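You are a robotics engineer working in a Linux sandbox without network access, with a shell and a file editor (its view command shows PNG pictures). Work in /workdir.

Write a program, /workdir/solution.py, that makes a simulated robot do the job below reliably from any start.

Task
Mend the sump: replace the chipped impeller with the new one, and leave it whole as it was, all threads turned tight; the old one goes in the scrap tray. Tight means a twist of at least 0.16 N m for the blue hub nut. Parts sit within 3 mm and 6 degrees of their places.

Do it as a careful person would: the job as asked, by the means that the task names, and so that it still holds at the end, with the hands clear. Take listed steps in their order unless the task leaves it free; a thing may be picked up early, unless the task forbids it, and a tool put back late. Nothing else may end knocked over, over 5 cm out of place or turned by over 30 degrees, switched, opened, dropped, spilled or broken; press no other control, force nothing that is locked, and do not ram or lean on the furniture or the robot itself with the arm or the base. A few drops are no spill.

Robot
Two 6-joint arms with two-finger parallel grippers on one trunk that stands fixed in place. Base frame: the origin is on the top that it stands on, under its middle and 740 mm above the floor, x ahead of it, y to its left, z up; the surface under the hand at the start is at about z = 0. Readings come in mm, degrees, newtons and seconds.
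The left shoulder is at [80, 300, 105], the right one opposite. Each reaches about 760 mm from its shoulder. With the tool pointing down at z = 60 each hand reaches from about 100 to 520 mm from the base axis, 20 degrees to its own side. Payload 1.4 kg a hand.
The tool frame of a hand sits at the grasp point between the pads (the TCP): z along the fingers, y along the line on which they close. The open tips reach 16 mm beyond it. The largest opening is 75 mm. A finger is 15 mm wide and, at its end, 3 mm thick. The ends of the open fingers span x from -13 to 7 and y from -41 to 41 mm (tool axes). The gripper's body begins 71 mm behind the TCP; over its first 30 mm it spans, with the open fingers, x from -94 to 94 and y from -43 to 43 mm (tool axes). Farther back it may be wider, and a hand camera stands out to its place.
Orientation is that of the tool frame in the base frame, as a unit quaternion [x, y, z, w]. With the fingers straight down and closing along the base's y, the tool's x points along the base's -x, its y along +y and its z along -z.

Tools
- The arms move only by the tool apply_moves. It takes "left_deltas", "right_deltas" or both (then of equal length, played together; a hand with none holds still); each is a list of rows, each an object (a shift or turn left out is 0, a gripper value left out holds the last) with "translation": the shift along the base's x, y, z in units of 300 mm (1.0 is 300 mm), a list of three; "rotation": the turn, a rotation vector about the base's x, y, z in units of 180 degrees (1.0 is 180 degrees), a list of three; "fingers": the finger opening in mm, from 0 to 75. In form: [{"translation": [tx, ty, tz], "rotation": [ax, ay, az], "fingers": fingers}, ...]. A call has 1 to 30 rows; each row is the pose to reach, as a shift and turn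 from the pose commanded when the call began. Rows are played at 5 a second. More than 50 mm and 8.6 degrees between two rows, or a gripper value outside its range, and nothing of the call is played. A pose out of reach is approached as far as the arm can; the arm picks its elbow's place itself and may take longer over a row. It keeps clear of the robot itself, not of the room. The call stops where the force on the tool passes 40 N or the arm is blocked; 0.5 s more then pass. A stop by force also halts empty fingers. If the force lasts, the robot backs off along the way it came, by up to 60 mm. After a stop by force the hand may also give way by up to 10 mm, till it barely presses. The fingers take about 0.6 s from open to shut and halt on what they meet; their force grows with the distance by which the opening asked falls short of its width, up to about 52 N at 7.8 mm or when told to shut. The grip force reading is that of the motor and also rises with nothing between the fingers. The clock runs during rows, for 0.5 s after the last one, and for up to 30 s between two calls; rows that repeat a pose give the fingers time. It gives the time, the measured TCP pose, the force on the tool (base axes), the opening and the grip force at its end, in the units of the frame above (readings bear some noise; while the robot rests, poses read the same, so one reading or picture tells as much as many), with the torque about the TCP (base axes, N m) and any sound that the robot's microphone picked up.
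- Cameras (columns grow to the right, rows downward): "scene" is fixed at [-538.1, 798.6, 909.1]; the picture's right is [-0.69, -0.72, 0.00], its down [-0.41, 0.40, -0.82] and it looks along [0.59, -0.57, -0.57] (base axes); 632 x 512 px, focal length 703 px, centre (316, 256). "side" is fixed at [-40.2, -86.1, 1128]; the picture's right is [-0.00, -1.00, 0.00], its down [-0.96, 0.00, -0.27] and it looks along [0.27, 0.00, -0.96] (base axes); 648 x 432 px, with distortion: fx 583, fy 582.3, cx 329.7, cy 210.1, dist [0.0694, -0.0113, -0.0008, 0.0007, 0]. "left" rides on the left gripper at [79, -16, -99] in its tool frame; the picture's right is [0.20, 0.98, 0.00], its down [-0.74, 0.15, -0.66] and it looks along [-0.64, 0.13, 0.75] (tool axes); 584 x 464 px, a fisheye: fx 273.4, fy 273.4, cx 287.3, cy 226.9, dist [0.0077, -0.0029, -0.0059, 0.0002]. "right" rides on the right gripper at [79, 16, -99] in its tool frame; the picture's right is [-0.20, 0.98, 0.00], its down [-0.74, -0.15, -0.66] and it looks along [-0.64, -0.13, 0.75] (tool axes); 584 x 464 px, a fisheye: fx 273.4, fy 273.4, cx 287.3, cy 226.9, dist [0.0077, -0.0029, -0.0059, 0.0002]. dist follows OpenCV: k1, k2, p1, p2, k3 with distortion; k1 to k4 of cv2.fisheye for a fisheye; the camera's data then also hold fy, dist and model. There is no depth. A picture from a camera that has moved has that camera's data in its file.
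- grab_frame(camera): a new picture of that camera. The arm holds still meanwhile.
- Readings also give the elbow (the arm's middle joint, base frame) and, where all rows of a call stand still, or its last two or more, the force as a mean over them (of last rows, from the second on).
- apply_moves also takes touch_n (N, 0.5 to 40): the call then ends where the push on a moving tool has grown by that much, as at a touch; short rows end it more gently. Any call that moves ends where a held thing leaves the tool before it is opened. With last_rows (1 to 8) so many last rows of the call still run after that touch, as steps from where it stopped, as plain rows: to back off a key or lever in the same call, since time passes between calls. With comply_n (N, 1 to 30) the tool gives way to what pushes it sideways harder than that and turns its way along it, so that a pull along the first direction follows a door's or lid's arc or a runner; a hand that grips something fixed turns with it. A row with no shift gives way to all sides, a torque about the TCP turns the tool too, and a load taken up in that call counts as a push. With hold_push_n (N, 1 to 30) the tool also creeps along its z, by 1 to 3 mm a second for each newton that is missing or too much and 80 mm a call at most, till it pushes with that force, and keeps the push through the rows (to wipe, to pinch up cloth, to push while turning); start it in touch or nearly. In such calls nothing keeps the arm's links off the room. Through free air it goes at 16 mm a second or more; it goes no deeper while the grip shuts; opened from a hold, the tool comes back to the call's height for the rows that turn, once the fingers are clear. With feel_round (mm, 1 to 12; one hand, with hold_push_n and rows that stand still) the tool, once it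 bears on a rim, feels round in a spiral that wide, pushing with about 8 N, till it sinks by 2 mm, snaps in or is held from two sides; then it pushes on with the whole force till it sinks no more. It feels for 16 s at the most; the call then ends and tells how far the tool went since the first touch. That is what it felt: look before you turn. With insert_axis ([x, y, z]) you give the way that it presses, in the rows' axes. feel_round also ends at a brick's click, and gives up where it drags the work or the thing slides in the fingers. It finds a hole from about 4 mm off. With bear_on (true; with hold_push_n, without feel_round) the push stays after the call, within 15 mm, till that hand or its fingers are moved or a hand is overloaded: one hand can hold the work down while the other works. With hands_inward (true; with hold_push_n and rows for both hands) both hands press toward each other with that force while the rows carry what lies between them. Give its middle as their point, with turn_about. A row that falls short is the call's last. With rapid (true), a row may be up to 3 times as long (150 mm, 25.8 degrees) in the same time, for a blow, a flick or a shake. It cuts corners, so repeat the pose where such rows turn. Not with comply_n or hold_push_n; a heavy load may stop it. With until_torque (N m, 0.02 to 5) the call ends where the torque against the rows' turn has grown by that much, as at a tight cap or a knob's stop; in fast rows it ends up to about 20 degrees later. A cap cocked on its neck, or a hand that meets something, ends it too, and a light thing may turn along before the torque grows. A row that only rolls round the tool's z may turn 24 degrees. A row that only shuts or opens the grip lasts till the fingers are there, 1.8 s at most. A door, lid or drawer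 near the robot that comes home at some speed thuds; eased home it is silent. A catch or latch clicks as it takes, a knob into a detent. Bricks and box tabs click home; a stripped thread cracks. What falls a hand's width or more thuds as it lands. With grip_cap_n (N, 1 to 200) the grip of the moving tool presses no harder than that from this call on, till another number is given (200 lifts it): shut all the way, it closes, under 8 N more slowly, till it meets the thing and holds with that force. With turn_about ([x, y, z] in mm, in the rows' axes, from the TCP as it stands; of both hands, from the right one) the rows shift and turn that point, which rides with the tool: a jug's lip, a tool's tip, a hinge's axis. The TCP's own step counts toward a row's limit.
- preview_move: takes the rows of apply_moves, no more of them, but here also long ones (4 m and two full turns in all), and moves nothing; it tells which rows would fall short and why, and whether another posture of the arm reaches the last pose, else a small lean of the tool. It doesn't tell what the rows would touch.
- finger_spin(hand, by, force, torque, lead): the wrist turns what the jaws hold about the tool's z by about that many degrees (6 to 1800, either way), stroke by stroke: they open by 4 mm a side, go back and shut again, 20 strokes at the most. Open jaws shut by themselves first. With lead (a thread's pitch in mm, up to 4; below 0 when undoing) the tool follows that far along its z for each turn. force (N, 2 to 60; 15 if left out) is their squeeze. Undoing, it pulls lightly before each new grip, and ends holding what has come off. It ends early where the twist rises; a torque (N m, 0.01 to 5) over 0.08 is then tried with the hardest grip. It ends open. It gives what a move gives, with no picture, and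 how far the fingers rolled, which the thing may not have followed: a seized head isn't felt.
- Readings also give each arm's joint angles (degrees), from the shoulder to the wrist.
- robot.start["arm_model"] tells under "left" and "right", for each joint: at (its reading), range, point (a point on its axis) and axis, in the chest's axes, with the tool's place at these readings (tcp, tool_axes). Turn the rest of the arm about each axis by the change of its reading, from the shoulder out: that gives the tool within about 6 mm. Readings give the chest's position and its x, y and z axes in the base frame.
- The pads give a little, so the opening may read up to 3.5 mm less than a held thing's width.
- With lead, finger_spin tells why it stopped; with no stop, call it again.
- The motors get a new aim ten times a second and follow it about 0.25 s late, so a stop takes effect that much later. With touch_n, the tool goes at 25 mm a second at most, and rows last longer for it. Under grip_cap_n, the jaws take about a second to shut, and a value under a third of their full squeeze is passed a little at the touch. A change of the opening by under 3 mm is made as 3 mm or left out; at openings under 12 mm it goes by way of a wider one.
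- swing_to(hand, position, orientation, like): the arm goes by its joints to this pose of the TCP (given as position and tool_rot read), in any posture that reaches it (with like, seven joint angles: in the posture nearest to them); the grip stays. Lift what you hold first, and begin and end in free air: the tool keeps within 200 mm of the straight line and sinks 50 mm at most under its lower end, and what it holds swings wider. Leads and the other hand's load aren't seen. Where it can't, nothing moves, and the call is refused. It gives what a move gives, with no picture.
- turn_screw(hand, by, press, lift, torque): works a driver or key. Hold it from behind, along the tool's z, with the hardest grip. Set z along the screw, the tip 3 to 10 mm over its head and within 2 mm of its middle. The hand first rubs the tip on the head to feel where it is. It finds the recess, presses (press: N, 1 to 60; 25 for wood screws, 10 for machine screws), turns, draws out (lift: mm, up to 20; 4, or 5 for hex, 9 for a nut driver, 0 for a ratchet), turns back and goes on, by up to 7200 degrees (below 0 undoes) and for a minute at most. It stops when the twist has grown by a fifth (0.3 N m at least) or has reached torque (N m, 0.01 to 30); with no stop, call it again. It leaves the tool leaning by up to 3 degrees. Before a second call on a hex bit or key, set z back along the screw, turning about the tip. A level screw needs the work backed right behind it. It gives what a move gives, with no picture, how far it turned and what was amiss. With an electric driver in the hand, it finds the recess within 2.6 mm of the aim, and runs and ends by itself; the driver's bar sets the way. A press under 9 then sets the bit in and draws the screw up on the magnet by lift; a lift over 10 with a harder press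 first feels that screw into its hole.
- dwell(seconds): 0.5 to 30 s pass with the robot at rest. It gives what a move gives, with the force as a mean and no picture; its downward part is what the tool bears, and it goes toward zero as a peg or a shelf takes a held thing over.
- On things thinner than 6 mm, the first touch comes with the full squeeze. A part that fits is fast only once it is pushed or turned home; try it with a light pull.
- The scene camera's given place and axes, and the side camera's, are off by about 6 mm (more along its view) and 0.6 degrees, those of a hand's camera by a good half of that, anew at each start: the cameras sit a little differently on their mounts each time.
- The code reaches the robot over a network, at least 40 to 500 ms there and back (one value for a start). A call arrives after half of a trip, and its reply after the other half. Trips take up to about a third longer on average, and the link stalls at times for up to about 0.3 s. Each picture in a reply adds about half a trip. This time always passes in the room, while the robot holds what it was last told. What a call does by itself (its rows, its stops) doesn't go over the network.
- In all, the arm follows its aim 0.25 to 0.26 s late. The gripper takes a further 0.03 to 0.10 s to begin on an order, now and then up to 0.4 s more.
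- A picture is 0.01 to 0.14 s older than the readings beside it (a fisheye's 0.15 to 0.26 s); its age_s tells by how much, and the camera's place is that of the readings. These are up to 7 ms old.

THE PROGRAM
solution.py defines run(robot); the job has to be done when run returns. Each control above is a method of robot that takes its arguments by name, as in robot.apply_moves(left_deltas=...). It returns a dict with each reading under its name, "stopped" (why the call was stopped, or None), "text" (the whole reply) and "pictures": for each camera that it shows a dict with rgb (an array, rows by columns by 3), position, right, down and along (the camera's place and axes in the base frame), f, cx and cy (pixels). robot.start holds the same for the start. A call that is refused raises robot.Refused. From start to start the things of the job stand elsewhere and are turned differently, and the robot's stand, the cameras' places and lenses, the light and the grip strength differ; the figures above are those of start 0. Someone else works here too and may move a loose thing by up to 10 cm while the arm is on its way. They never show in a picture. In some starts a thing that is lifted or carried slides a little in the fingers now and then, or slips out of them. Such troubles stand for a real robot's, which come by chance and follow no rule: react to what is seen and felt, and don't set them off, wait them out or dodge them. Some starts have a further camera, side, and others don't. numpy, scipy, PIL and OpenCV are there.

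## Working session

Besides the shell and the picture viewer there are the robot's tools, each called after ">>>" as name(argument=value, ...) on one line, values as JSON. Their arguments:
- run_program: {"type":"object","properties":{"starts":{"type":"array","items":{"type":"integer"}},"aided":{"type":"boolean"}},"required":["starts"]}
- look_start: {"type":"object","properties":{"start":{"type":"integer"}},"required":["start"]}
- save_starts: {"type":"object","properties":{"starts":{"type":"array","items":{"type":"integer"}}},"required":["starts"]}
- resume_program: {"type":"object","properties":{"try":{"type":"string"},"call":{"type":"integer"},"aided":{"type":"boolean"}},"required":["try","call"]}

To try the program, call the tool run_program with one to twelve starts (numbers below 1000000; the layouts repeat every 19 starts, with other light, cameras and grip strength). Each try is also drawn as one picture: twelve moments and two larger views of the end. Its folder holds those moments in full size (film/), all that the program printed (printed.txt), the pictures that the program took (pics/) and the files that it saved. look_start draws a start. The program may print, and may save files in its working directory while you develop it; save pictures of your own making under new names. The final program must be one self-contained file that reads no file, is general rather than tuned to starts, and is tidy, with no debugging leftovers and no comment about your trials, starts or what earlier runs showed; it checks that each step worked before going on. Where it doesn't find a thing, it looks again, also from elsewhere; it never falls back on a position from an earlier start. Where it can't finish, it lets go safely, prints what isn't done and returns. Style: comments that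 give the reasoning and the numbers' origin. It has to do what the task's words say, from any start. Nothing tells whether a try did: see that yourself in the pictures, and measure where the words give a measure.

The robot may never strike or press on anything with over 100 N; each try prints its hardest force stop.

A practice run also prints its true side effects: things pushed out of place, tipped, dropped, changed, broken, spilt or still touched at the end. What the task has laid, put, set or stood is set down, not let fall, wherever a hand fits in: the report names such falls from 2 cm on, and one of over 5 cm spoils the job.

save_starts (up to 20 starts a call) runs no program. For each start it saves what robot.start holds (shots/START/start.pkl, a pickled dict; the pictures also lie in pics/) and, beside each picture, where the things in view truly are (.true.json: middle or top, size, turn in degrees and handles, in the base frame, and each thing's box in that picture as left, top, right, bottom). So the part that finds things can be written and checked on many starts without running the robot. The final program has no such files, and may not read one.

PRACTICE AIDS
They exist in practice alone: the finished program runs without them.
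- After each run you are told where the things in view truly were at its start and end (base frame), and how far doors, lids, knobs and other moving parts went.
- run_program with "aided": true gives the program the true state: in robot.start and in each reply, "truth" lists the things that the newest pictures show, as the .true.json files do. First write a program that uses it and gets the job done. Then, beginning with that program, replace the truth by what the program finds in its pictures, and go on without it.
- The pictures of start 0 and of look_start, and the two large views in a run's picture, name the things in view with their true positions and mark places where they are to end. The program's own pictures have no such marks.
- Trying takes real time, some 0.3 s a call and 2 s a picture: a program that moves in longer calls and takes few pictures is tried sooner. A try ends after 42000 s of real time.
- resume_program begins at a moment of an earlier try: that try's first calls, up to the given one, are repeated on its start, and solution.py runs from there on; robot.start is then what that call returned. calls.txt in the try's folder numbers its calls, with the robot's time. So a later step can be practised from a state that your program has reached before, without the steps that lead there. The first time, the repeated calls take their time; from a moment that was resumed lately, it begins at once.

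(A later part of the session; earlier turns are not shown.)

>>> run_program(starts=[0,1,2,3,4,5,6,7,8,10,11,15], aided=true)

```text
start 0: the program ran to its end; ended at 550 s after 275 calls; force stops 0; side effects: none; picture: runs/031_start0/film.png
truly, at the start (base frame, mm): new impeller middle [83.0, 150.0, 11.0], turned 133.0 degrees; filter screen middle [283.0, 60.0, 83.0], turned -90.0 degrees; spare spray arm middle [283.0, 60.0, 104.0], turned -90.0 degrees; blue hub nut middle [283.0, 60.0, 125.0], turned -90.0 degrees; scrap tray top [314.0, -146.0, 4.0], turned 109.0 degrees; sump leaflet middle [506.0, -240.0, 133.0], turned -89.0 degrees; white key cap middle [348.0, 450.0, 14.0], turned -95.0 degrees; scrap tray middle [314.0, -146.0, 13.0], turned -71.0 degrees; purple key cap middle [348.0, 510.0, 14.0], turned -85.0 degrees; panel fascia middle [233.0, 475.0, 21.0], turned -92.0 degrees; thumb nut middle [418.0, 540.0, 8.0], turned -90.0 degrees; red key cap middle [348.0, 570.0, 14.0], turned -100.0 degrees; thumb nut middle [418.0, 610.0, 8.0], turned -90.0 degrees; green key cap middle [348.0, 630.0, 14.0], turned -80.0 degrees; grey bonnet middle [173.0, -600.0, 30.0], turned -90.0 degrees
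truly, at the end (base frame, mm): new impeller middle [83.0, 150.0, 11.0], turned 133.0 degrees; filter screen middle [283.0, 60.0, 83.0], turned -90.0 degrees; spare spray arm middle [283.0, 60.0, 104.0], turned -90.0 degrees; blue hub nut middle [234.0, 41.0, 85.0], turned -150.0 degrees; scrap tray top [314.0, -146.0, 4.0], turned 109.0 degrees; panel fascia middle [233.0, 475.0, 21.0], turned -92.0 degrees; white key cap middle [348.0, 450.0, 14.0], turned -95.0 degrees; purple key cap middle [348.0, 510.0, 14.0], turned -85.0 degrees; sump leaflet middle [506.0, -240.0, 133.0], turned -89.0 degrees; scrap tray middle [314.0, -146.0, 13.0], turned -71.0 degrees; red key cap middle [348.0, 570.0, 14.0], turned -100.0 degrees; thumb nut middle [418.0, 540.0, 8.0], turned -90.0 degrees; grey bonnet middle [173.0, -600.0, 30.0], turned -90.0 degrees; green key cap middle [348.0, 630.0, 14.0], turned -80.0 degrees; thumb nut middle [418.0, 610.0, 8.0], turned -90.0 degrees; steel plunger middle [83.0, -618.0, 25.0], turned -90.0 degrees
Trying again: the hub nut slipped out of the left hand.
Trying again: neither hand can take the hub nut.
Trying again: neither hand can take the hub nut.
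Trying again: neither hand can take the hub nut.
Trying again: neither hand can take the hub nut.
Trying again: neither hand can take the hub nut.
Trying again: neither hand can take the hub nut.
Trying again: neither hand can take the hub nut.
Trying again: neither hand can take the hub nut.
Trying again: neither hand can take the hub nut.
Trying again: neither hand can take the hub nut.
Trying again: neither hand can take the hub nut.
Trying again: neither hand can take the hub nut.
Trying again: neither hand can take the hub nut.
Trying again: neither hand can take the hub nut.
Not in its place, or not fast: chipped impeller, new impeller, filter screen, spray arm, hub nut

start 1: the program ran to its end; ended at 567 s after 268 calls; force stops 0; side effects: none; picture: runs/031_start1/film.png
truly, at the start (base frame, mm): new impeller middle [311.0, 137.0, 11.0], turned -41.0 degrees; filter screen middle [233.0, -40.0, 83.0], turned -90.0 degrees; spare spray arm middle [233.0, -40.0, 104.0], turned -90.0 degrees; blue hub nut middle [233.0, -40.0, 125.0], turned -90.0 degrees; scrap tray top [238.0, -238.0, 4.0], turned 103.0 degrees; scrap tray middle [238.0, -238.0, 13.0], turned -77.0 degrees; white key cap middle [298.0, 350.0, 14.0], turned -95.0 degrees; sump leaflet middle [478.0, -366.0, 133.0], turned -86.0 degrees; thumb nut middle [368.0, 440.0, 8.0], turned -90.0 degrees; purple key cap middle [298.0, 410.0, 14.0], turned -85.0 degrees; red key cap middle [298.0, 470.0, 14.0], turned -100.0 degrees; thumb nut middle [368.0, 510.0, 8.0], turned -90.0 degrees; panel fascia middle [183.0, 375.0, 21.0], turned -92.0 degrees; green key cap middle [298.0, 530.0, 14.0], turned -80.0 degrees; panel leaflet middle [522.0, 700.0, 133.0], turned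 -90.0 degrees
truly, at the end (base frame, mm): new impeller middle [311.0, 137.0, 11.0], turned -41.0 degrees; filter screen middle [233.0, -40.0, 83.0], turned -90.0 degrees; spare spray arm middle [233.0, -40.0, 104.0], turned -90.0 degrees; blue hub nut middle [265.0, -11.0, 92.0], turned 45.0 degrees; scrap tray top [238.0, -238.0, 4.0], turned 103.0 degrees; white key cap middle [298.0, 350.0, 14.0], turned -95.0 degrees; purple key cap middle [298.0, 410.0, 14.0], turned -85.0 degrees; panel fascia middle [183.0, 375.0, 21.0], turned -92.0 degrees; red key cap middle [298.0, 470.0, 14.0], turned -100.0 degrees; scrap tray middle [238.0, -238.0, 13.0], turned -77.0 degrees; thumb nut middle [368.0, 440.0, 8.0], turned -90.0 degrees; sump leaflet middle [478.0, -366.0, 133.0], turned -86.0 degrees; grey bonnet middle [123.0, -700.0, 30.0], turned -90.0 degrees; panel leaflet middle [522.0, 700.0, 133.0], turned -90.0 degrees
Trying again: the hub nut slipped out of the right hand.
Trying again: neither hand can take the hub nut.
Trying again: neither hand can take the hub nut.
Trying again: neither hand can take the hub nut.
Trying again: neither hand can take the hub nut.
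Trying again: neither hand can take the hub nut.
Trying again: neither hand can take the hub nut.
Trying again: neither hand can take the hub nut.
Trying again: neither hand can take the hub nut.
Trying again: neither hand can take the hub nut.
Trying again: neither hand can take the hub nut.
Trying again: neither hand can take the hub nut.
Trying again: neither hand can take the hub nut.
Trying again: neither hand can take the hub nut.
Trying again: neither hand can take the hub nut.
Not in its place, or not fast: chipped impeller, new impeller, filter screen, spray arm, hub nut

start 2: the program ran to its end; ended at 456 s after 284 calls; force stops 0; side effects: none; picture: runs/031_start2/film.png
truly, at the start (base frame, mm): new impeller middle [248.0, 273.0, 11.0], turned 157.0 degrees; filter screen middle [283.0, 60.0, 83.0], turned -90.0 degrees; spare spray arm middle [283.0, 60.0, 104.0], turned -90.0 degrees; blue hub nut middle [283.0, 60.0, 125.0], turned -90.0 degrees; scrap tray top [245.0, -247.0, 4.0], turned 63.0 degrees; sump leaflet middle [552.0, -264.0, 133.0], turned -86.0 degrees; white key cap middle [348.0, 450.0, 14.0], turned -95.0 degrees; scrap tray middle [245.0, -247.0, 13.0], turned -117.0 degrees; purple key cap middle [348.0, 510.0, 14.0], turned -85.0 degrees; panel fascia middle [233.0, 475.0, 21.0], turned -92.0 degrees; thumb nut middle [418.0, 540.0, 8.0], turned -90.0 degrees; red key cap middle [348.0, 570.0, 14.0], turned -100.0 degrees; thumb nut middle [418.0, 610.0, 8.0], turned -90.0 degrees; green key cap middle [348.0, 630.0, 14.0], turned -80.0 degrees; grey bonnet middle [173.0, -600.0, 30.0], turned -90.0 degrees
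truly, at the end (base frame, mm): new impeller middle [248.0, 273.0, 11.0], turned 157.0 degrees; filter screen middle [283.0, 60.0, 83.0], turned -90.0 degrees; spare spray arm middle [417.0, 210.0, 10.0], turned 0.0 degrees; blue hub nut middle [433.0, 136.0, 10.0], turned -19.0 degrees; scrap tray top [245.0, -247.0, 4.0], turned 63.0 degrees; white key cap middle [348.0, 450.0, 14.0], turned -95.0 degrees; panel fascia middle [233.0, 475.0, 21.0], turned -92.0 degrees; scrap tray middle [245.0, -247.0, 13.0], turned -117.0 degrees; purple key cap middle [348.0, 510.0, 14.0], turned -85.0 degrees; red key cap middle [348.0, 570.0, 14.0], turned -100.0 degrees; thumb nut middle [418.0, 540.0, 8.0], turned -90.0 degrees; sump leaflet middle [552.0, -264.0, 133.0], turned -86.0 degrees; grey bonnet middle [173.0, -600.0, 30.0], turned -90.0 degrees; green key cap middle [348.0, 630.0, 14.0], turned -80.0 degrees; thumb nut middle [418.0, 610.0, 8.0], turned -90.0 degrees; steel plunger middle [83.0, -618.0, 25.0], turned -90.0 degrees
Trying again: the spray arm slipped out of the left hand.
Trying again: the spray arm slipped out of the left hand.
Trying again: the spray arm slipped out of the left hand.
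The sump is mended.

start 3: the program ran to its end; ended at 426 s after 210 calls; force stops 0; side effects: none; picture: runs/031_start3/film.png
truly, at the start (base frame, mm): new impeller middle [446.0, 260.0, 11.0], turned -143.0 degrees; filter screen middle [333.0, 60.0, 83.0], turned -90.0 degrees; spare spray arm middle [333.0, 60.0, 104.0], turned -90.0 degrees; blue hub nut middle [333.0, 60.0, 125.0], turned -90.0 degrees; scrap tray top [271.0, -165.0, 4.0], turned 112.0 degrees; white key cap middle [398.0, 450.0, 14.0], turned -95.0 degrees; scrap tray middle [271.0, -165.0, 13.0], turned -68.0 degrees; panel fascia middle [283.0, 475.0, 21.0], turned -92.0 degrees; purple key cap middle [398.0, 510.0, 14.0], turned -85.0 degrees; sump leaflet middle [596.0, -158.0, 133.0], turned -96.0 degrees; thumb nut middle [468.0, 540.0, 8.0], turned -90.0 degrees; red key cap middle [398.0, 570.0, 14.0], turned -100.0 degrees; thumb nut middle [468.0, 610.0, 8.0], turned -90.0 degrees; green key cap middle [398.0, 630.0, 14.0], turned -80.0 degrees; grey bonnet middle [223.0, -600.0, 30.0], turned -90.0 degrees; steel plunger middle [133.0, -618.0, 25.0], turned -90.0 degrees
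truly, at the end (base frame, mm): new impeller middle [446.0, 260.0, 11.0], turned -143.0 degrees; filter screen middle [333.0, 59.0, 83.0], turned -90.0 degrees; spare spray arm middle [333.0, 59.0, 104.0], turned -90.0 degrees; blue hub nut middle [361.0, 270.0, 10.0], turned 12.0 degrees; scrap tray top [271.0, -165.0, 4.0], turned 112.0 degrees; panel fascia middle [283.0, 475.0, 21.0], turned -92.0 degrees; white key cap middle [398.0, 450.0, 14.0], turned -95.0 degrees; purple key cap middle [398.0, 510.0, 14.0], turned -85.0 degrees; scrap tray middle [271.0, -165.0, 13.0], turned -68.0 degrees; grey bonnet middle [223.0, -600.0, 30.0], turned -90.0 degrees; steel plunger middle [133.0, -618.0, 25.0], turned -90.0 degrees; green key cap middle [398.0, 630.0, 14.0], turned -80.0 degrees; plunger block middle [133.0, -640.0, 8.0], turned -90.0 degrees; thumb nut middle [468.0, 610.0, 8.0], turned -90.0 degrees; grey bonnet middle [223.0, -685.0, 30.0], turned -90.0 degrees; steel plunger middle [133.0, -662.0, 25.0], turned -90.0 degrees
Trying again: the left hand was stopped.
The sump is mended.

start 4: the program ran to its end; ended at 609 s after 301 calls; force stops 0; side effects: none; picture: runs/031_start4/film.png
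truly, at the start (base frame, mm): new impeller middle [109.0, -22.0, 11.0], turned -22.0 degrees; filter screen middle [333.0, -90.0, 83.0], turned -90.0 degrees; spare spray arm middle [333.0, -90.0, 104.0], turned -90.0 degrees; blue hub nut middle [333.0, -90.0, 125.0], turned -90.0 degrees; scrap tray top [331.0, -361.0, 4.0], turned 59.0 degrees; white key cap middle [398.0, 300.0, 14.0], turned -95.0 degrees; purple key cap middle [398.0, 360.0, 14.0], turned -85.0 degrees; scrap tray middle [331.0, -361.0, 13.0], turned -121.0 degrees; panel fascia middle [283.0, 325.0, 21.0], turned -92.0 degrees; thumb nut middle [468.0, 390.0, 8.0], turned -90.0 degrees; red key cap middle [398.0, 420.0, 14.0], turned -100.0 degrees; sump leaflet middle [569.0, -304.0, 133.0], turned -83.0 degrees; thumb nut middle [468.0, 460.0, 8.0], turned -90.0 degrees; green key cap middle [398.0, 480.0, 14.0], turned -80.0 degrees; panel leaflet middle [622.0, 650.0, 133.0], turned -90.0 degrees
truly, at the end (base frame, mm): new impeller middle [109.0, -22.0, 11.0], turned -22.0 degrees; filter screen middle [333.0, -90.0, 83.0], turned -90.0 degrees; spare spray arm middle [185.0, -30.0, 10.0], turned -91.0 degrees; blue hub nut middle [393.0, -271.0, 10.0], turned -34.0 degrees; scrap tray top [331.0, -361.0, 4.0], turned 59.0 degrees; panel fascia middle [283.0, 325.0, 21.0], turned -92.0 degrees; scrap tray middle [331.0, -361.0, 13.0], turned -121.0 degrees; purple key cap middle [398.0, 360.0, 14.0], turned -85.0 degrees; white key cap middle [398.0, 300.0, 14.0], turned -95.0 degrees; red key cap middle [398.0, 420.0, 14.0], turned -100.0 degrees; green key cap middle [398.0, 480.0, 14.0], turned -80.0 degrees; thumb nut middle [468.0, 390.0, 8.0], turned -90.0 degrees; thumb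 nut middle [468.0, 460.0, 8.0], turned -90.0 degrees; sump leaflet middle [569.0, -304.0, 133.0], turned -83.0 degrees; grey bonnet middle [223.0, -750.0, 30.0], turned -90.0 degrees
Trying again: the spray arm slipped out of the right hand.
Trying again: the spray arm slipped out of the right hand.
Trying again: the spray arm slipped out of the right hand.
The sump is mended.

start 5: the program ran to its end; ended at 541 s after 317 calls; force stops 0; side effects: none; picture: runs/031_start5/film.png
truly, at the start (base frame, mm): new impeller middle [64.0, 130.0, 11.0], turned 98.0 degrees; filter screen middle [233.0, 10.0, 83.0], turned -90.0 degrees; spare spray arm middle [233.0, 10.0, 104.0], turned -90.0 degrees; blue hub nut middle [233.0, 10.0, 125.0], turned -90.0 degrees; scrap tray top [238.0, -254.0, 4.0], turned 110.0 degrees; scrap tray middle [238.0, -254.0, 13.0], turned -70.0 degrees; white key cap middle [298.0, 400.0, 14.0], turned -95.0 degrees; sump leaflet middle [471.0, -210.0, 133.0], turned -88.0 degrees; purple key cap middle [298.0, 460.0, 14.0], turned -85.0 degrees; thumb nut middle [368.0, 490.0, 8.0], turned -90.0 degrees; panel fascia middle [183.0, 425.0, 21.0], turned -92.0 degrees; red key cap middle [298.0, 520.0, 14.0], turned -100.0 degrees; thumb nut middle [368.0, 560.0, 8.0], turned -90.0 degrees; green key cap middle [298.0, 580.0, 14.0], turned -80.0 degrees
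truly, at the end (base frame, mm): new impeller middle [64.0, 130.0, 11.0], turned 98.0 degrees; debris cup middle [233.0, 56.0, 57.0], turned -90.0 degrees; filter screen middle [343.0, 143.0, 29.0], turned -112.0 degrees; spare spray arm middle [338.0, 177.0, 10.0], turned -15.0 degrees; blue hub nut middle [322.0, -142.0, 10.0], turned -48.0 degrees; chipped impeller middle [233.0, -36.0, 58.0], turned -90.0 degrees; scrap tray top [238.0, -254.0, 4.0], turned 110.0 degrees; white key cap middle [298.0, 400.0, 14.0], turned -95.0 degrees; panel fascia middle [183.0, 425.0, 21.0], turned -92.0 degrees; purple key cap middle [298.0, 460.0, 14.0], turned -85.0 degrees; scrap tray middle [238.0, -254.0, 13.0], turned -70.0 degrees; red key cap middle [298.0, 520.0, 14.0], turned -100.0 degrees; thumb nut middle [368.0, 490.0, 8.0], turned -90.0 degrees; sump leaflet middle [471.0, -210.0, 133.0], turned -88.0 degrees; green key cap middle [298.0, 580.0, 14.0], turned -80.0 degrees; thumb nut middle [368.0, 560.0, 8.0], turned -90.0 degrees
Trying again: the filter screen slipped out of the left hand.
Trying again: the filter screen slipped out of the left hand.
Giving up: the filter screen is nowhere to be seen.
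Not in its place, or not fast: chipped impeller, new impeller, filter screen, spray arm, hub nut

start 6: the program ran to its end; ended at 578 s after 322 calls; force stops 0; side effects: none; picture: runs/031_start6/film.png
truly, at the start (base frame, mm): new impeller middle [176.0, 212.0, 11.0], turned 53.0 degrees; filter screen middle [283.0, 60.0, 83.0], turned -90.0 degrees; spare spray arm middle [283.0, 60.0, 104.0], turned -90.0 degrees; blue hub nut middle [283.0, 60.0, 125.0], turned -90.0 degrees; scrap tray top [233.0, -224.0, 4.0], turned 61.0 degrees; sump leaflet middle [549.0, -280.0, 133.0], turned -88.0 degrees; white key cap middle [348.0, 450.0, 14.0], turned -95.0 degrees; scrap tray middle [233.0, -224.0, 13.0], turned -119.0 degrees; purple key cap middle [348.0, 510.0, 14.0], turned -85.0 degrees; panel fascia middle [233.0, 475.0, 21.0], turned -92.0 degrees; thumb nut middle [418.0, 540.0, 8.0], turned -90.0 degrees; red key cap middle [348.0, 570.0, 14.0], turned -100.0 degrees; thumb nut middle [418.0, 610.0, 8.0], turned -90.0 degrees; green key cap middle [348.0, 630.0, 14.0], turned -80.0 degrees; grey bonnet middle [173.0, -600.0, 30.0], turned -90.0 degrees
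truly, at the end (base frame, mm): new impeller middle [176.0, 212.0, 11.0], turned 53.0 degrees; debris cup middle [283.0, 106.0, 57.0], turned -90.0 degrees; filter screen middle [418.0, 361.0, 11.0], turned 29.0 degrees; spare spray arm middle [355.0, 241.0, 10.0], turned -15.0 degrees; blue hub nut middle [432.0, 151.0, 10.0], turned -23.0 degrees; scrap tray top [233.0, -224.0, 4.0], turned 61.0 degrees; white key cap middle [348.0, 450.0, 14.0], turned -95.0 degrees; panel fascia middle [233.0, 475.0, 21.0], turned -92.0 degrees; scrap tray middle [233.0, -224.0, 13.0], turned -119.0 degrees; purple key cap middle [348.0, 510.0, 14.0], turned -85.0 degrees; red key cap middle [348.0, 570.0, 14.0], turned -100.0 degrees; sump leaflet middle [549.0, -280.0, 133.0], turned -88.0 degrees; thumb nut middle [418.0, 540.0, 8.0], turned -90.0 degrees; grey bonnet middle [173.0, -600.0, 30.0], turned -90.0 degrees; green key cap middle [348.0, 630.0, 14.0], turned -80.0 degrees; thumb nut middle [418.0, 610.0, 8.0], turned -90.0 degrees
Trying again: the filter screen slipped out of the left hand.
Trying again: the filter screen slipped out of the left hand.
Trying again: the filter screen slipped out of the left hand.
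The sump is mended.

start 7: the program ran to its end; ended at 828 s after 507 calls; force stops 0; side effects: none; picture: runs/031_start7/film.png
truly, at the start (base frame, mm): new impeller middle [224.0, 183.0, 11.0], turned -132.0 degrees; filter screen middle [233.0, 10.0, 83.0], turned -90.0 degrees; spare spray arm middle [233.0, 10.0, 104.0], turned -90.0 degrees; blue hub nut middle [233.0, 10.0, 125.0], turned -90.0 degrees; scrap tray top [234.0, -231.0, 4.0], turned 85.0 degrees; sump leaflet middle [478.0, -322.0, 133.0], turned -95.0 degrees; white key cap middle [298.0, 400.0, 14.0], turned -95.0 degrees; scrap tray middle [234.0, -231.0, 13.0], turned -95.0 degrees; purple key cap middle [298.0, 460.0, 14.0], turned -85.0 degrees; thumb nut middle [368.0, 490.0, 8.0], turned -90.0 degrees; panel fascia middle [183.0, 425.0, 21.0], turned -92.0 degrees; red key cap middle [298.0, 520.0, 14.0], turned -100.0 degrees; thumb nut middle [368.0, 560.0, 8.0], turned -90.0 degrees; green key cap middle [298.0, 580.0, 14.0], turned -80.0 degrees
truly, at the end (base frame, mm): new impeller middle [224.0, 183.0, 11.0], turned -132.0 degrees; debris cup middle [233.0, 56.0, 57.0], turned -90.0 degrees; filter screen middle [413.0, 353.0, 11.0], turned 45.0 degrees; spare spray arm middle [367.0, 220.0, 10.0], turned -15.0 degrees; blue hub nut middle [323.0, -141.0, 10.0], turned -61.0 degrees; chipped impeller middle [204.0, 18.0, 58.0], turned -179.0 degrees; scrap tray top [234.0, -231.0, 4.0], turned 85.0 degrees; purple key cap middle [298.0, 460.0, 14.0], turned -85.0 degrees; panel fascia middle [183.0, 425.0, 21.0], turned -92.0 degrees; scrap tray middle [234.0, -231.0, 13.0], turned -95.0 degrees; sump leaflet middle [478.0, -322.0, 133.0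], turned -95.0 degrees; red key cap middle [298.0, 520.0, 14.0], turned -100.0 degrees; thumb nut middle [368.0, 490.0, 8.0], turned -90.0 degrees; green key cap middle [298.0, 580.0, 14.0], turned -80.0 degrees; thumb nut middle [368.0, 560.0, 8.0], turned -90.0 degrees; grey bonnet middle [123.0, -650.0, 30.0], turned -90.0 degrees
Trying again: the chipped impeller slipped out of the right hand.
Trying again: the chipped impeller is not where it was.
Trying again: the fingers missed the chipped impeller.
Trying again: the fingers missed the chipped impeller.
Trying again: the fingers missed the chipped impeller.
Trying again: the fingers missed the chipped impeller.
Trying again: the fingers missed the chipped impeller.
Trying again: the fingers missed the chipped impeller.
Trying again: the fingers missed the chipped impeller.
Trying again: the fingers missed the chipped impeller.
Trying again: the fingers missed the chipped impeller.
Trying again: the fingers missed the chipped impeller.
Trying again: the fingers missed the chipped impeller.
Trying again: the fingers missed the chipped impeller.
Trying again: the fingers missed the chipped impeller.
Not in its place, or not fast: chipped impeller, new impeller, filter screen, spray arm, hub nut

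start 8: the program ran to its end; ended at 766 s after 378 calls; force stops 0; side effects: none; picture: runs/031_start8/film.png
truly, at the start (base frame, mm): new impeller middle [100.0, 114.0, 11.0], turned -22.0 degrees; filter screen middle [333.0, 10.0, 83.0], turned -90.0 degrees; spare spray arm middle [333.0, 10.0, 104.0], turned -90.0 degrees; blue hub nut middle [333.0, 10.0, 125.0], turned -90.0 degrees; scrap tray top [297.0, -162.0, 4.0], turned 87.0 degrees; white key cap middle [398.0, 400.0, 14.0], turned -95.0 degrees; purple key cap middle [398.0, 460.0, 14.0], turned -85.0 degrees; panel fascia middle [283.0, 425.0, 21.0], turned -92.0 degrees; scrap tray middle [297.0, -162.0, 13.0], turned -93.0 degrees; sump leaflet middle [603.0, -225.0, 133.0], turned -94.0 degrees; thumb nut middle [468.0, 490.0, 8.0], turned -90.0 degrees; red key cap middle [398.0, 520.0, 14.0], turned -100.0 degrees; thumb nut middle [468.0, 560.0, 8.0], turned -90.0 degrees; green key cap middle [398.0, 580.0, 14.0], turned -80.0 degrees; grey bonnet middle [223.0, -650.0, 30.0], turned -90.0 degrees
truly, at the end (base frame, mm): new impeller middle [100.0, 114.0, 11.0], turned -22.0 degrees; debris cup middle [333.0, 56.0, 57.0], turned -90.0 degrees; filter screen middle [423.0, 233.0, 11.0], turned -60.0 degrees; spare spray arm middle [184.0, -19.0, 10.0], turned -90.0 degrees; blue hub nut middle [366.0, -271.0, 10.0], turned -75.0 degrees; chipped impeller middle [301.0, -166.0, 15.0], turned 167.0 degrees; scrap tray top [297.0, -162.0, 4.0], turned 87.0 degrees; panel fascia middle [283.0, 425.0, 21.0], turned -92.0 degrees; white key cap middle [398.0, 400.0, 14.0], turned -95.0 degrees; purple key cap middle [398.0, 460.0, 14.0], turned -85.0 degrees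; scrap tray middle [297.0, -162.0, 13.0], turned -93.0 degrees; red key cap middle [398.0, 520.0, 14.0], turned -100.0 degrees; thumb nut middle [468.0, 490.0, 8.0], turned -90.0 degrees; green key cap middle [398.0, 580.0, 14.0], turned -80.0 degrees; thumb nut middle [468.0, 560.0, 8.0], turned -90.0 degrees; grey bonnet middle [223.0, -650.0, 30.0], turned -90.0 degrees
Trying again: the chipped impeller slipped out of the right hand.
Trying again: the chipped impeller slipped out of the right hand.
Trying again: the chipped impeller slipped out of the right hand.
The sump is mended.

start 10: the program ran to its end; ended at 840 s after 571 calls; force stops 0; side effects: none; picture: runs/031_start10/film.png
truly, at the start (base frame, mm): new impeller middle [159.0, 127.0, 11.0], turned 118.0 degrees; filter screen middle [233.0, -90.0, 83.0], turned -90.0 degrees; spare spray arm middle [233.0, -90.0, 104.0], turned -90.0 degrees; blue hub nut middle [233.0, -90.0, 125.0], turned -90.0 degrees; scrap tray top [238.0, -326.0, 4.0], turned 57.0 degrees; white key cap middle [298.0, 300.0, 14.0], turned -95.0 degrees; scrap tray middle [238.0, -326.0, 13.0], turned -123.0 degrees; thumb nut middle [368.0, 390.0, 8.0], turned -90.0 degrees; purple key cap middle [298.0, 360.0, 14.0], turned -85.0 degrees; sump leaflet middle [467.0, -324.0, 133.0], turned -85.0 degrees; red key cap middle [298.0, 420.0, 14.0], turned -100.0 degrees; thumb nut middle [368.0, 460.0, 8.0], turned -90.0 degrees; green key cap middle [298.0, 480.0, 14.0], turned -80.0 degrees; panel fascia middle [183.0, 325.0, 21.0], turned -92.0 degrees; panel leaflet middle [522.0, 650.0, 133.0], turned -90.0 degrees
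truly, at the end (base frame, mm): new impeller middle [159.0, 127.0, 11.0], turned 118.0 degrees; debris cup middle [233.0, -44.0, 57.0], turned -90.0 degrees; filter screen middle [326.0, 134.0, 11.0], turned -45.0 degrees; spare spray arm middle [249.0, -494.0, 10.0], turned 135.0 degrees; blue hub nut middle [307.0, -241.0, 10.0], turned -26.0 degrees; chipped impeller middle [267.0, -116.0, 58.0], turned 95.0 degrees; scrap tray top [238.0, -326.0, 4.0], turned 57.0 degrees; purple key cap middle [298.0, 360.0, 14.0], turned -85.0 degrees; white key cap middle [298.0, 300.0, 14.0], turned -95.0 degrees; red key cap middle [298.0, 420.0, 14.0], turned -100.0 degrees; scrap tray middle [238.0, -326.0, 13.0], turned -123.0 degrees; thumb nut middle [368.0, 390.0, 8.0], turned -90.0 degrees; panel fascia middle [183.0, 325.0, 21.0], turned -92.0 degrees; sump leaflet middle [467.0, -324.0, 133.0], turned -85.0 degrees; panel leaflet middle [522.0, 650.0, 133.0], turned -90.0 degrees; grey bonnet middle [123.0, -750.0, 30.0], turned -90.0 degrees
Trying again: the chipped impeller slipped out of the right hand.
Trying again: the fingers missed the chipped impeller.
Trying again: the fingers missed the chipped impeller.
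Trying again: the fingers missed the chipped impeller.
Trying again: the fingers missed the chipped impeller.
Trying again: the fingers missed the chipped impeller.
Trying again: the fingers missed the chipped impeller.
Trying again: the fingers missed the chipped impeller.
Trying again: the fingers missed the chipped impeller.
Trying again: the fingers missed the chipped impeller.
Trying again: the fingers missed the chipped impeller.
Trying again: the fingers missed the chipped impeller.
Trying again: the fingers missed the chipped impeller.
Trying again: the fingers missed the chipped impeller.
Trying again: the fingers missed the chipped impeller.
Not in its place, or not fast: chipped impeller, new impeller, filter screen, spray arm, hub nut

start 11: the program ran to its end; ended at 827 s after 487 calls; force stops 0; side effects: none; picture: runs/031_start11/film.png
truly, at the start (base frame, mm): new impeller middle [273.0, 170.0, 11.0], turned 82.0 degrees; filter screen middle [233.0, 10.0, 83.0], turned -90.0 degrees; spare spray arm middle [233.0, 10.0, 104.0], turned -90.0 degrees; blue hub nut middle [233.0, 10.0, 125.0], turned -90.0 degrees; scrap tray top [281.0, -179.0, 4.0], turned 96.0 degrees; sump leaflet middle [512.0, -341.0, 133.0], turned -89.0 degrees; white key cap middle [298.0, 400.0, 14.0], turned -95.0 degrees; scrap tray middle [281.0, -179.0, 13.0], turned -84.0 degrees; purple key cap middle [298.0, 460.0, 14.0], turned -85.0 degrees; thumb nut middle [368.0, 490.0, 8.0], turned -90.0 degrees; panel fascia middle [183.0, 425.0, 21.0], turned -92.0 degrees; red key cap middle [298.0, 520.0, 14.0], turned -100.0 degrees; thumb nut middle [368.0, 560.0, 8.0], turned -90.0 degrees; green key cap middle [298.0, 580.0, 14.0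], turned -80.0 degrees
truly, at the end (base frame, mm): new impeller middle [273.0, 170.0, 11.0], turned 82.0 degrees; debris cup middle [234.0, 56.0, 57.0], turned -92.0 degrees; filter screen middle [412.0, 354.0, 11.0], turned -105.0 degrees; spare spray arm middle [366.0, 221.0, 10.0], turned -15.0 degrees; blue hub nut middle [382.0, 115.0, 10.0], turned -18.0 degrees; chipped impeller middle [198.0, 23.0, 58.0], turned -35.0 degrees; scrap tray top [281.0, -179.0, 4.0], turned 96.0 degrees; white key cap middle [298.0, 400.0, 14.0], turned -95.0 degrees; panel fascia middle [183.0, 425.0, 21.0], turned -92.0 degrees; purple key cap middle [298.0, 460.0, 14.0], turned -85.0 degrees; red key cap middle [298.0, 520.0, 14.0], turned -100.0 degrees; thumb nut middle [368.0, 490.0, 8.0], turned -90.0 degrees; scrap tray middle [281.0, -179.0, 13.0], turned -84.0 degrees; sump leaflet middle [512.0, -341.0, 133.0], turned -89.0 degrees; green key cap middle [298.0, 580.0, 14.0], turned -80.0 degrees; thumb nut middle [368.0, 560.0, 8.0], turned -90.0 degrees
Trying again: the chipped impeller slipped out of the right hand.
Trying again: the fingers missed the chipped impeller.
Trying again: the fingers missed the chipped impeller.
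Trying again: the fingers missed the chipped impeller.
Trying again: the fingers missed the chipped impeller.
Trying again: the fingers missed the chipped impeller.
Trying again: the fingers missed the chipped impeller.
Trying again: the fingers missed the chipped impeller.
Trying again: the fingers missed the chipped impeller.
Trying again: the fingers missed the chipped impeller.
Trying again: the fingers missed the chipped impeller.
Trying again: the fingers missed the chipped impeller.
Trying again: the fingers missed the chipped impeller.
Trying again: the fingers missed the chipped impeller.
Trying again: the fingers missed the chipped impeller.
Not in its place, or not fast: chipped impeller, new impeller, filter screen, spray arm, hub nut

start 15: the program ran to its end; ended at 997 s after 456 calls; force stops 0; side effects: none; picture: runs/031_start15/film.png
truly, at the start (base frame, mm): new impeller middle [219.0, 171.0, 11.0], turned 75.0 degrees; filter screen middle [283.0, 10.0, 83.0], turned -90.0 degrees; spare spray arm middle [283.0, 10.0, 104.0], turned -90.0 degrees; blue hub nut middle [283.0, 10.0, 125.0], turned -90.0 degrees; scrap tray top [258.0, -183.0, 4.0], turned 104.0 degrees; sump leaflet middle [541.0, -321.0, 133.0], turned -86.0 degrees; white key cap middle [348.0, 400.0, 14.0], turned -95.0 degrees; purple key cap middle [348.0, 460.0, 14.0], turned -85.0 degrees; scrap tray middle [258.0, -183.0, 13.0], turned -76.0 degrees; thumb nut middle [418.0, 490.0, 8.0], turned -90.0 degrees; panel fascia middle [233.0, 425.0, 21.0], turned -92.0 degrees; red key cap middle [348.0, 520.0, 14.0], turned -100.0 degrees; thumb nut middle [418.0, 560.0, 8.0], turned -90.0 degrees; green key cap middle [348.0, 580.0, 14.0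], turned -80.0 degrees; grey bonnet middle [173.0, -650.0, 30.0], turned -90.0 degrees
truly, at the end (base frame, mm): new impeller middle [219.0, 171.0, 11.0], turned 75.0 degrees; debris cup middle [283.0, 56.0, 57.0], turned -90.0 degrees; filter screen middle [450.0, 310.0, 11.0], turned 45.0 degrees; spare spray arm middle [359.0, 205.0, 10.0], turned -29.0 degrees; blue hub nut middle [431.0, 85.0, 10.0], turned -19.0 degrees; chipped impeller middle [248.0, -25.0, 58.0], turned 47.0 degrees; scrap tray top [258.0, -183.0, 4.0], turned 104.0 degrees; panel fascia middle [233.0, 425.0, 21.0], turned -92.0 degrees; white key cap middle [348.0, 400.0, 14.0], turned -95.0 degrees; purple key cap middle [348.0, 460.0, 14.0], turned -85.0 degrees; scrap tray middle [258.0, -183.0, 13.0], turned -76.0 degrees; thumb nut middle [418.0, 490.0, 8.0], turned -90.0 degrees; sump leaflet middle [541.0, -321.0, 133.0], turned -86.0 degrees; grey bonnet middle [173.0, -650.0, 30.0], turned -90.0 degrees; steel plunger middle [83.0, -668.0, 25.0], turned -90.0 degrees; plunger block middle [83.0, -690.0, 8.0], turned -90.0 degrees
Trying again: the chipped impeller slipped out of the right hand.
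Trying again: the fingers missed the chipped impeller.
Trying again: the fingers missed the chipped impeller.
Trying again: the fingers missed the chipped impeller.
Trying again: the fingers missed the chipped impeller.
Trying again: the fingers missed the chipped impeller.
Trying again: the fingers missed the chipped impeller.
Trying again: the fingers missed the chipped impeller.
Trying again: the fingers missed the chipped impeller.
Trying again: neither hand can take the chipped impeller.
Trying again: neither hand can take the chipped impeller.
Trying again: neither hand can take the chipped impeller.
Trying again: neither hand can take the chipped impeller.
Trying again: neither hand can take the chipped impeller.
Trying again: neither hand can take the chipped impeller.
Not in its place, or not fast: chipped impeller, new impeller, filter screen, spray arm, hub nut
```

```bash
cd /workdir; for s in 0 1 2 4 5 6 7 8 10 11 15; do echo "== $s"; grep -h "ABOARD" runs/031_start$s/log.txt | cut -c15-200 | sed 's/  */ /g'; done; grep -B8 -A6 "was stopped" runs/031_start3/log.txt | cut -c1-220; grep -h "PLAN\|FIND\|INSPECT" runs/031_start5/log.txt | cut -c1-150
```

```text
== 0
hub nut True [-49.4 -20.2 78.9] [-0.07 0.18 0.98] nut_shape:1.00/60 d[ 1. -3.5 -10.1 5.6 3.9 -0. ] cpu 7.9 [([234.0, 41.0, 85.0], -150.0, 180)]
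== 1
hub nut True [35.5 38.8 83.7] [0.43 0.39 0.81] nut_shape:0.67/40 d[-5.4 -3.6 6.7 9. 12.1 -0. ] cpu 7.3 [([265.0, -11.0, 92.0], 45.0, 88)]
== 2
spray arm True [ 0.3 0.3 93.3] [-0.01 -0. 1. ] spray_arm_shape:0.86/66 d[ 0.3 0.3 -0.7 -3.9 1.5 -1.8] cpu 4.4 [([283.0, 60.0, 104.0], -90.0, 0)]
spray arm True [-0.9 0.6 94.5] [-0. 0.01 1. ] spray_arm_shape:0.85/66 d[-0.9 0.6 -5.5 3. 8.1 0.2] cpu 4.4 [([283.0, 60.0, 104.0], -86.0, 0)]
spray arm True [ 0.3 0.3 94.1] [-0.01 0.01 1. ] spray_arm_shape:0.83/65 d[ 0.3 0.3 -5.9 4.1 15.3 1.4] cpu 4.3 [([283.0, 60.0, 104.0], -87.0, 0)]
== 4
spray arm True [ 0.8 -0.6 92. ] [-0. 0.01 1. ] spray_arm_shape:0.72/67 d[ 1.9 -2.2 -2.6 5. 6.6 1.7] cpu 5.3 [([333.0, -90.0, 104.0], -90.0, 0)]
spray arm True [ 0.3 -0.5 93.5] [-0.01 -0. 1. ] spray_arm_shape:0.74/68 d[ 2.2 -3. -11.3 -3. 12.8 -0.2] cpu 5.3 [([333.0, -90.0, 104.0], -90.0, 0)]
spray arm True [-0.4 -0. 93.9] [-0. -0. 1.] spray_arm_shape:0.77/65 d[-0.4 -0. -0.1 -0. -8.2 0.2] cpu 5.2 [([332.0, -90.0, 104.0], -91.0, 0)]
== 5
filter screen True [-0.4 0.8 72.5] [0. 0. 1.] screen_shape:1.00/79 d[-0.4 0.8 0.5 12. 10.2 -0. ] cpu 0.9 [([233.0, 10.0, 83.0], -91.0, 0)]
== 6
filter screen True [-0.1 0.8 72.5] [0. 0. 1.] screen_shape:0.93/79 d[-0.1 0.8 0.5 19.8 14.2 -0. ] cpu 1.0 [([283.0, 60.0, 83.0], -90.0, 0)]
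filter screen True [ 0. 0.4 72.4] [0. 0. 1.] screen_shape:1.00/80 d[ 0. 0.4 0.4 3.6 12.2 -0. ] cpu 1.0 [([283.0, 60.0, 83.0], -90.0, 0)]
filter screen True [-0.6 0.9 72.1] [0. 0. 1.] screen_shape:0.95/83 d[-0.6 0.9 0.1 11.7 12.2 -0. ] cpu 0.8 [([283.0, 61.0, 83.0], -90.0, 0)]
== 7
chipped impeller False [ -0.1 -39.9 98.7] [-0.02 -0.05 1. ] shape:0.64/37 d[ 2.9 11. -14.6 -5.1 0.7 -0. ] cpu 5.8 [([204.0, 18.0, 58.0], -179.0, 140)]
chipped impeller True [-28.2 11. 58.8] [-0.23 0.58 0.78] shape:0.80/43 d[-4.8 6.9 13.4 -5.2 5.8 -0. ] cpu 3.5 [([204.0, 18.0, 58.0], -179.0, 140)]
chipped impeller True [-29.9 12.6 61.1] [-0.16 0.6 0.79] shape:0.74/45 d[ -1.7 4.6 8.1 -12.9 -1.6 -0. ] cpu 1.4 [([204.0, 18.0, 58.0], -179.0, 140)]
== 8
chipped impeller True [-17.6 -32.3 51.4] [-0.24 0.21 0.95] shape:0.92/57 d[ 2.1 2.2 -7.6 3.6 1.9 0. ] cpu 8.0 [([313.0, -21.0, 63.0], -98.0, 19)]
chipped impeller True [-14.6 -33. 51.6] [-0.28 0.15 0.95] shape:0.98/65 d[ 1.1 1. 4.6 7.2 -16.8 0. ] cpu 2.6 [([315.0, -22.0, 63.0], -112.0, 20)]
chipped impeller True [-36.2 -18.4 42.1] [-0.01 0.01 1. ] shape:0.98/65 d[ 0.6 6.6 -4.9 31.7 23.4 0. ] cpu 4.6 [([296.0, -10.0, 56.0], -120.0, 0)]
== 10
chipped impeller True [43.5 -8.1 52.2] [0.16 0.61 0.78] shape:0.66/27 d[-0.1 -1.5 -0.8 -5.3 11.4 -0. ] cpu 5.2 [([266.0, -109.0, 58.0], 95.0, 138)]
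== 11
chipped impeller True [-40.7 10.7 64.7] [-0.59 -0.27 0.76] shape:0.78/50 d[ 2.5 7.7 -12.3 25.6 -37. 0. ] cpu 7.1 [([198.0, 23.0, 58.0], -35.0, 138)]
== 15
chipped impeller True [-31.9 -28.1 60.8] [0.19 0.6 0.78] shape:0.69/40 d[-1.3 -1.3 1.8 -5.2 22.4 -0. ] cpu 7.3 [([248.0, -25.0, 58.0], 47.0, 138)]
413 l settle<reach_for<take_off [ -0.2   0.8 135.7] yaw -90 tilt 5.9 F [0.1 0.2 1. ] T [ 0.04  0.02 -0.05] w 55.8 
414 l settle<reach_for<take_off [ -0.2   0.8 132.7] yaw -90 tilt 5.9 F [ 2.4 -1.9  1.3] T [ 0.    0.02 -0.01] w 55.8 
415 l slide<reach_for<take_off [ -0.5   0.9 112.5] yaw -90 tilt 6.0 F [ 3.7 -1.7  1.7] T [ 0.03  0.03 -0.04] w 55.8 
416 l set_fingers<take<pick_up [ -0.8   1.2 113.7] yaw -90 tilt 6.1 F [-0.3  0.6  0.6] T [-0.02 -0.03 -0.04] w 41.3 
417 l slide<pick_up<take_off [ -0.9   1.3 141.3] yaw -90 tilt 6.1 F [-3.3  3.5 -3.8] T [ 0.   -0.06 -0.01] w 41.3 part [ -0.9   0.1 121.6] sl 0.0 ([333.0, 59.0, 132.0], -90.0, 0)
419 l set_fingers<pick_up<take_off [ -0.2   0.7 143.4] yaw -90 tilt 6.3 F [-2.   1.2 -1.8] T [-0.02 -0.02 -0.01] w 45.2 
   !! 420.9 ['stopped in row 2 (left hand): the held thing left the tool']
421 l set_fingers<pick_up<take_off [  0.2   1.6 145.1] yaw -90 tilt 6.4 F [ 0.3 -0.2  0.5] T [-0.04  0.01  0.  ] w 0.0 
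STEP 421 !!!! Mishap the left hand was stopped
426 l travel<make_way<run [-62.5 295.8 182.9] yaw 14 tilt 5.9 F [1.7 0.2 1.5] T [ 0.    0.02 -0.03] w 0.0 
real 606.372884273529 cpu 14.131316549
  FIND new impeller True [-169.6  120.7   -2. ] yaw -0.0 shape:0.79/45 d[-2.3  2.6 -5.7 -0.   0.2 -0. ] shape:0.82/46 d[ 3.8  5.3 -4.3 -0.  -0.1  0. ]
  FIND scrap tray True [   8.3 -268.1   -5.3] yaw -69.8 tray_shape:0.95/36 d[-2.8  1.7 -0.3 -0.3 -0.2  0.4] tray_shape:0.81/30 d[ 0.3 -2.  -0.  -0.1 -
  PLAN spray arm left from [ 0.  0. 94.] to [105. 165.   0.] yaws -90 -15 tilt 3 cpu 1.6
  PLAN filter screen left from [ 0.  0. 72.] to [135. 300.   0.] yaws -135 0 tilt 0 cpu 0.3
  PLAN hub nut right from [  0.   0. 115.] to [  90. -150.    0.] yaws 120 60 tilt 3 cpu 0.8
  PLAN hub nut right from [  0.   0. 115.] to [  90. -150.    0.] yaws 120 60 tilt 3 cpu 0.5 5
  INSPECT hub nut [-0.1 -0.6  0.4 -0.  -0.  -0. ] nut_shape:0.98/59 d[-0.1 -0.6  0.4 -0.  -0.  -0. ]
  FIND hub nut True [  89.4 -151.9   -1.5] yaw -60.1 nut_shape:0.98/59 d[ 0.7 -0.3 -0.2  0.  -0.1 -0. ]
  PLAN spray arm left from [ 0.  0. 94.] to [105. 165.   0.] yaws -90 -15 tilt 3 cpu 0.1 5
  INSPECT spray arm [-0.6 -0.   0.   0.1  1.  -0. ] spray_arm_shape:0.80/66 d[-0.6 -0.   0.   0.1  1.  -0. ]
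  FIND spray arm True [104.3 165.9  -0.2] yaw -15.1 spray_arm_shape:1.00/95 d[-1.9  1.3 -0.1 -0.   0.2  0.1]
  PLAN filter screen left from [ 0.  0. 72.] to [135. 300.   0.] yaws 30 0 tilt 0 cpu 0.2 5
  INSPECT filter screen [-0.1  0.1  0.3 -0.6  0.  -0. ] screen_shape:1.00/82 d[-0.1  0.1  2.3 -0.6  0.  -0. ]
  PLAN filter screen left from [-0.  1. 72.] to [135. 300.   0.] yaws 30 0 tilt 0 cpu 0.3 5
  INSPECT filter screen [ 0.   0.4  0.5 -0.6 -0.1 -0.4] screen_shape:1.00/82 d[ 0.4 -0.4  1.  -0.6 -0.4 -0. ]
  FIND filter screen False [106.5 133.8  92.8] yaw -15.3 screen_shape:0.63/51 d[-1.8  0.3 -7.8  0.1  0.5 -0. ] screen_shape:0.13/8 d[ 0.6  2.   4.3  0
  FIND filter screen False [106.5 133.8  92.8] yaw -15.3 screen_shape:0.18/11 d[-2.  -1.6  3.3  0.  -0.1  0. ] screen_shape:0.20/8 d[-2.5 -2.1 -0.   0
  FIND filter screen False [106.5 133.8  92.8] yaw -15.3 screen_shape:0.20/8 d[-5.2  3.6 -0.4  0.2 -0.   0. ] screen_shape:0.21/10 d[ 1.4 -1.5 -2.1 -0
  FIND hub nut True [  97.5 -152.4   -7.5] yaw -60.1 nut_shape:1.00/55 d[ 2.  -0.6 -3.1  0.   0.1 -0. ] nut_shape:0.93/56 d[ 3.8  5.6 -5.3 -0.1  0.1 -
  FIND spray arm False [104.3 165.9  -0.2] yaw -15.1 spray_arm_shape:0.37/29 d[ 1.8 -9.   4.   0.2  0.1  4.8] spray_arm_shape:0.22/17 d[-8.3  9.   3.1
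  FIND filter screen False [106.5 133.8  92.8] yaw -15.3 screen_shape:0.67/14 d[-16.4   1.1   1.1   0.   -0.2   0. ] screen_shape:0.09/5 d[ 1.7 -0.3  
  FIND new impeller True [-169.9  120.6   -1.1] yaw -0.0 shape:0.82/46 d[-1.3  1.9 -3.9 -0.   0.1 -0. ] shape:0.84/47 d[ 2.9  1.5 -3.  -0.  -0.3 -0. ]
  FIND scrap tray True [   8.1 -268.5   -5.8] yaw -70.0 tray_shape:0.97/37 d[-2.8  0.1  4.5 -0.3 -0.2  0.1] tray_shape:0.81/30 d[-1.2 -0.1 -0.1 -0.2 -
```

```bash
cd /workdir; grep -B16 -A3 "slipped" runs/031_start5/log.txt | tail -24 | cut -c1-250
```

```text
STEP 435 c201 search filter screen
437 l slide<withdraw<search [ -1.9  -0.2 158.4] yaw 30 tilt 0.6 F [-3.3  2.9 -3.5] T [-0.01 -0.02  0.03] w 50.7 
441 l travel<look_at<search [-16.   24.5 172.1] yaw -59 tilt 3.8 F [ 1.2 -2.3  0.8] T [-0.01  0.04  0.02] w 50.7 
--
463 l slide<reach_for<take_off [  0.8   2.5 123. ] yaw 30 tilt 0.8 F [ 1.5 -1.   1.3] T [ 0.1   0.01 -0.01] w 50.7 
464 l settle<reach_for<take_off [ -0.3   0.6 118.4] yaw 30 tilt 0.7 F [ 2.6 -1.9  2.7] T [ 0.07  0.04 -0.05] w 50.7 
465 l settle<reach_for<take_off [  0.5   0.6 115.9] yaw 30 tilt 0.6 F [0.5 0.4 0.7] T [ 0.02 -0.01  0.03] w 50.7 
466 l slide<reach_for<take_off [ 0.7 -0.7 95.8] yaw 30 tilt 0.8 F [-0.8  1.   0.3] T [ 0.03  0.03 -0.03] w 50.7 
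467 l settle<reach_for<take_off [ 0.6  0.5 94.6] yaw 30 tilt 0.7 F [ 1.1 -1.7  1.4] T [0.03 0.02 0.04] w 50.7 
469 l set_fingers<take<pick_up [ 0.1  0.2 93.7] yaw 30 tilt 0.7 F [ 0.  -0.2  0.7] T [ 0.04  0.06 -0.02] w 37.2 
470 l slide<pick_up<take_off [ -0.7   1.1 105.7] yaw 30 tilt 0.4 F [-0.1  1.1 -2.6] T [-0.04  0.02  0.01] w 37.2 part [-0.6  1.1 84.5] sl 0.4 ([233.0, 11.0, 95.0], -91.0, 0)
471 l set_fingers<pick_up<take_off [ -0.8   1.3 108.8] yaw 30 tilt 0.3 F [ 0.2  0.  -1.2] T [-0.03 -0.06 -0.01] w 41.1 
472 l set_fingers<pick_up<take_off [  0.6   0.9 108.7] yaw 30 tilt 0.5 F [ 1.9 -0.2 -0.1] T [ 0.03 -0.04 -0.02] w 36.0 
STEP DROP filter screen
474 l slide<lift<pick_up [  1.    2.3 149.6] yaw 29 tilt 0.5 F [-1.2  2.1 -2.4] T [-0.02 -0.07 -0.01] w 36.0 part [  1.3   2.3 128.4] sl 0.5 ([232.0, 10.0, 124.0], -105.0, 0)
475 l settle<lift<pick_up [  0.8   1.6 152.7] yaw 29 tilt 0.4 F [-1.1  3.3 -1.4] T [ 0.   -0.03  0.03] w 36.0 part [  1.1   1.6 131.5] sl 0.4 ([232.0, 10.0, 127.0], -105.0, 0)
  LOOK 26 l True screen_shape:0.97/88 d[-4.9  0.1  6.3 -0.1 -1.6  0. ] shape:0.96/27 d[-0.4  0.5  2.6  0.1  0.2  0.1] S [232.7  10.8   2.4] inhand [ 2.1  0.2 36.6]
   !! 480.4 ['stopped in row 11 (left hand): the held thing left the tool']
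482 l set_fingers<check_hold<play [108.4 134.3 129.4] yaw 15 tilt 0.3 F [-1.3  0.7  0.2] T [0.   0.02 0.  ] w 50.7 
482 l travel<set_down<park [108.4 134.3 129.4] yaw 15 tilt 0.3 F [-1.3  0.7  0.2] T [0.   0.02 0.  ] w 50.7 
STEP 482 !!!! Mishap the filter screen slipped out of the left hand
STEP 482 c225 search filter screen
483 l slide<withdraw<search [108.5 133.9 160.2] yaw 15 tilt 1.7 F [-0.2 -0.4 -0.9] T [ 0.03 -0.05 -0.03] w 50.7 
486 l travel<look_at<search [ 81.6 148.6 172.7] yaw -29 tilt 4.0 F [ 0.4 -0.8  1.1] T [0.   0.02 0.04] w 50.7 
```

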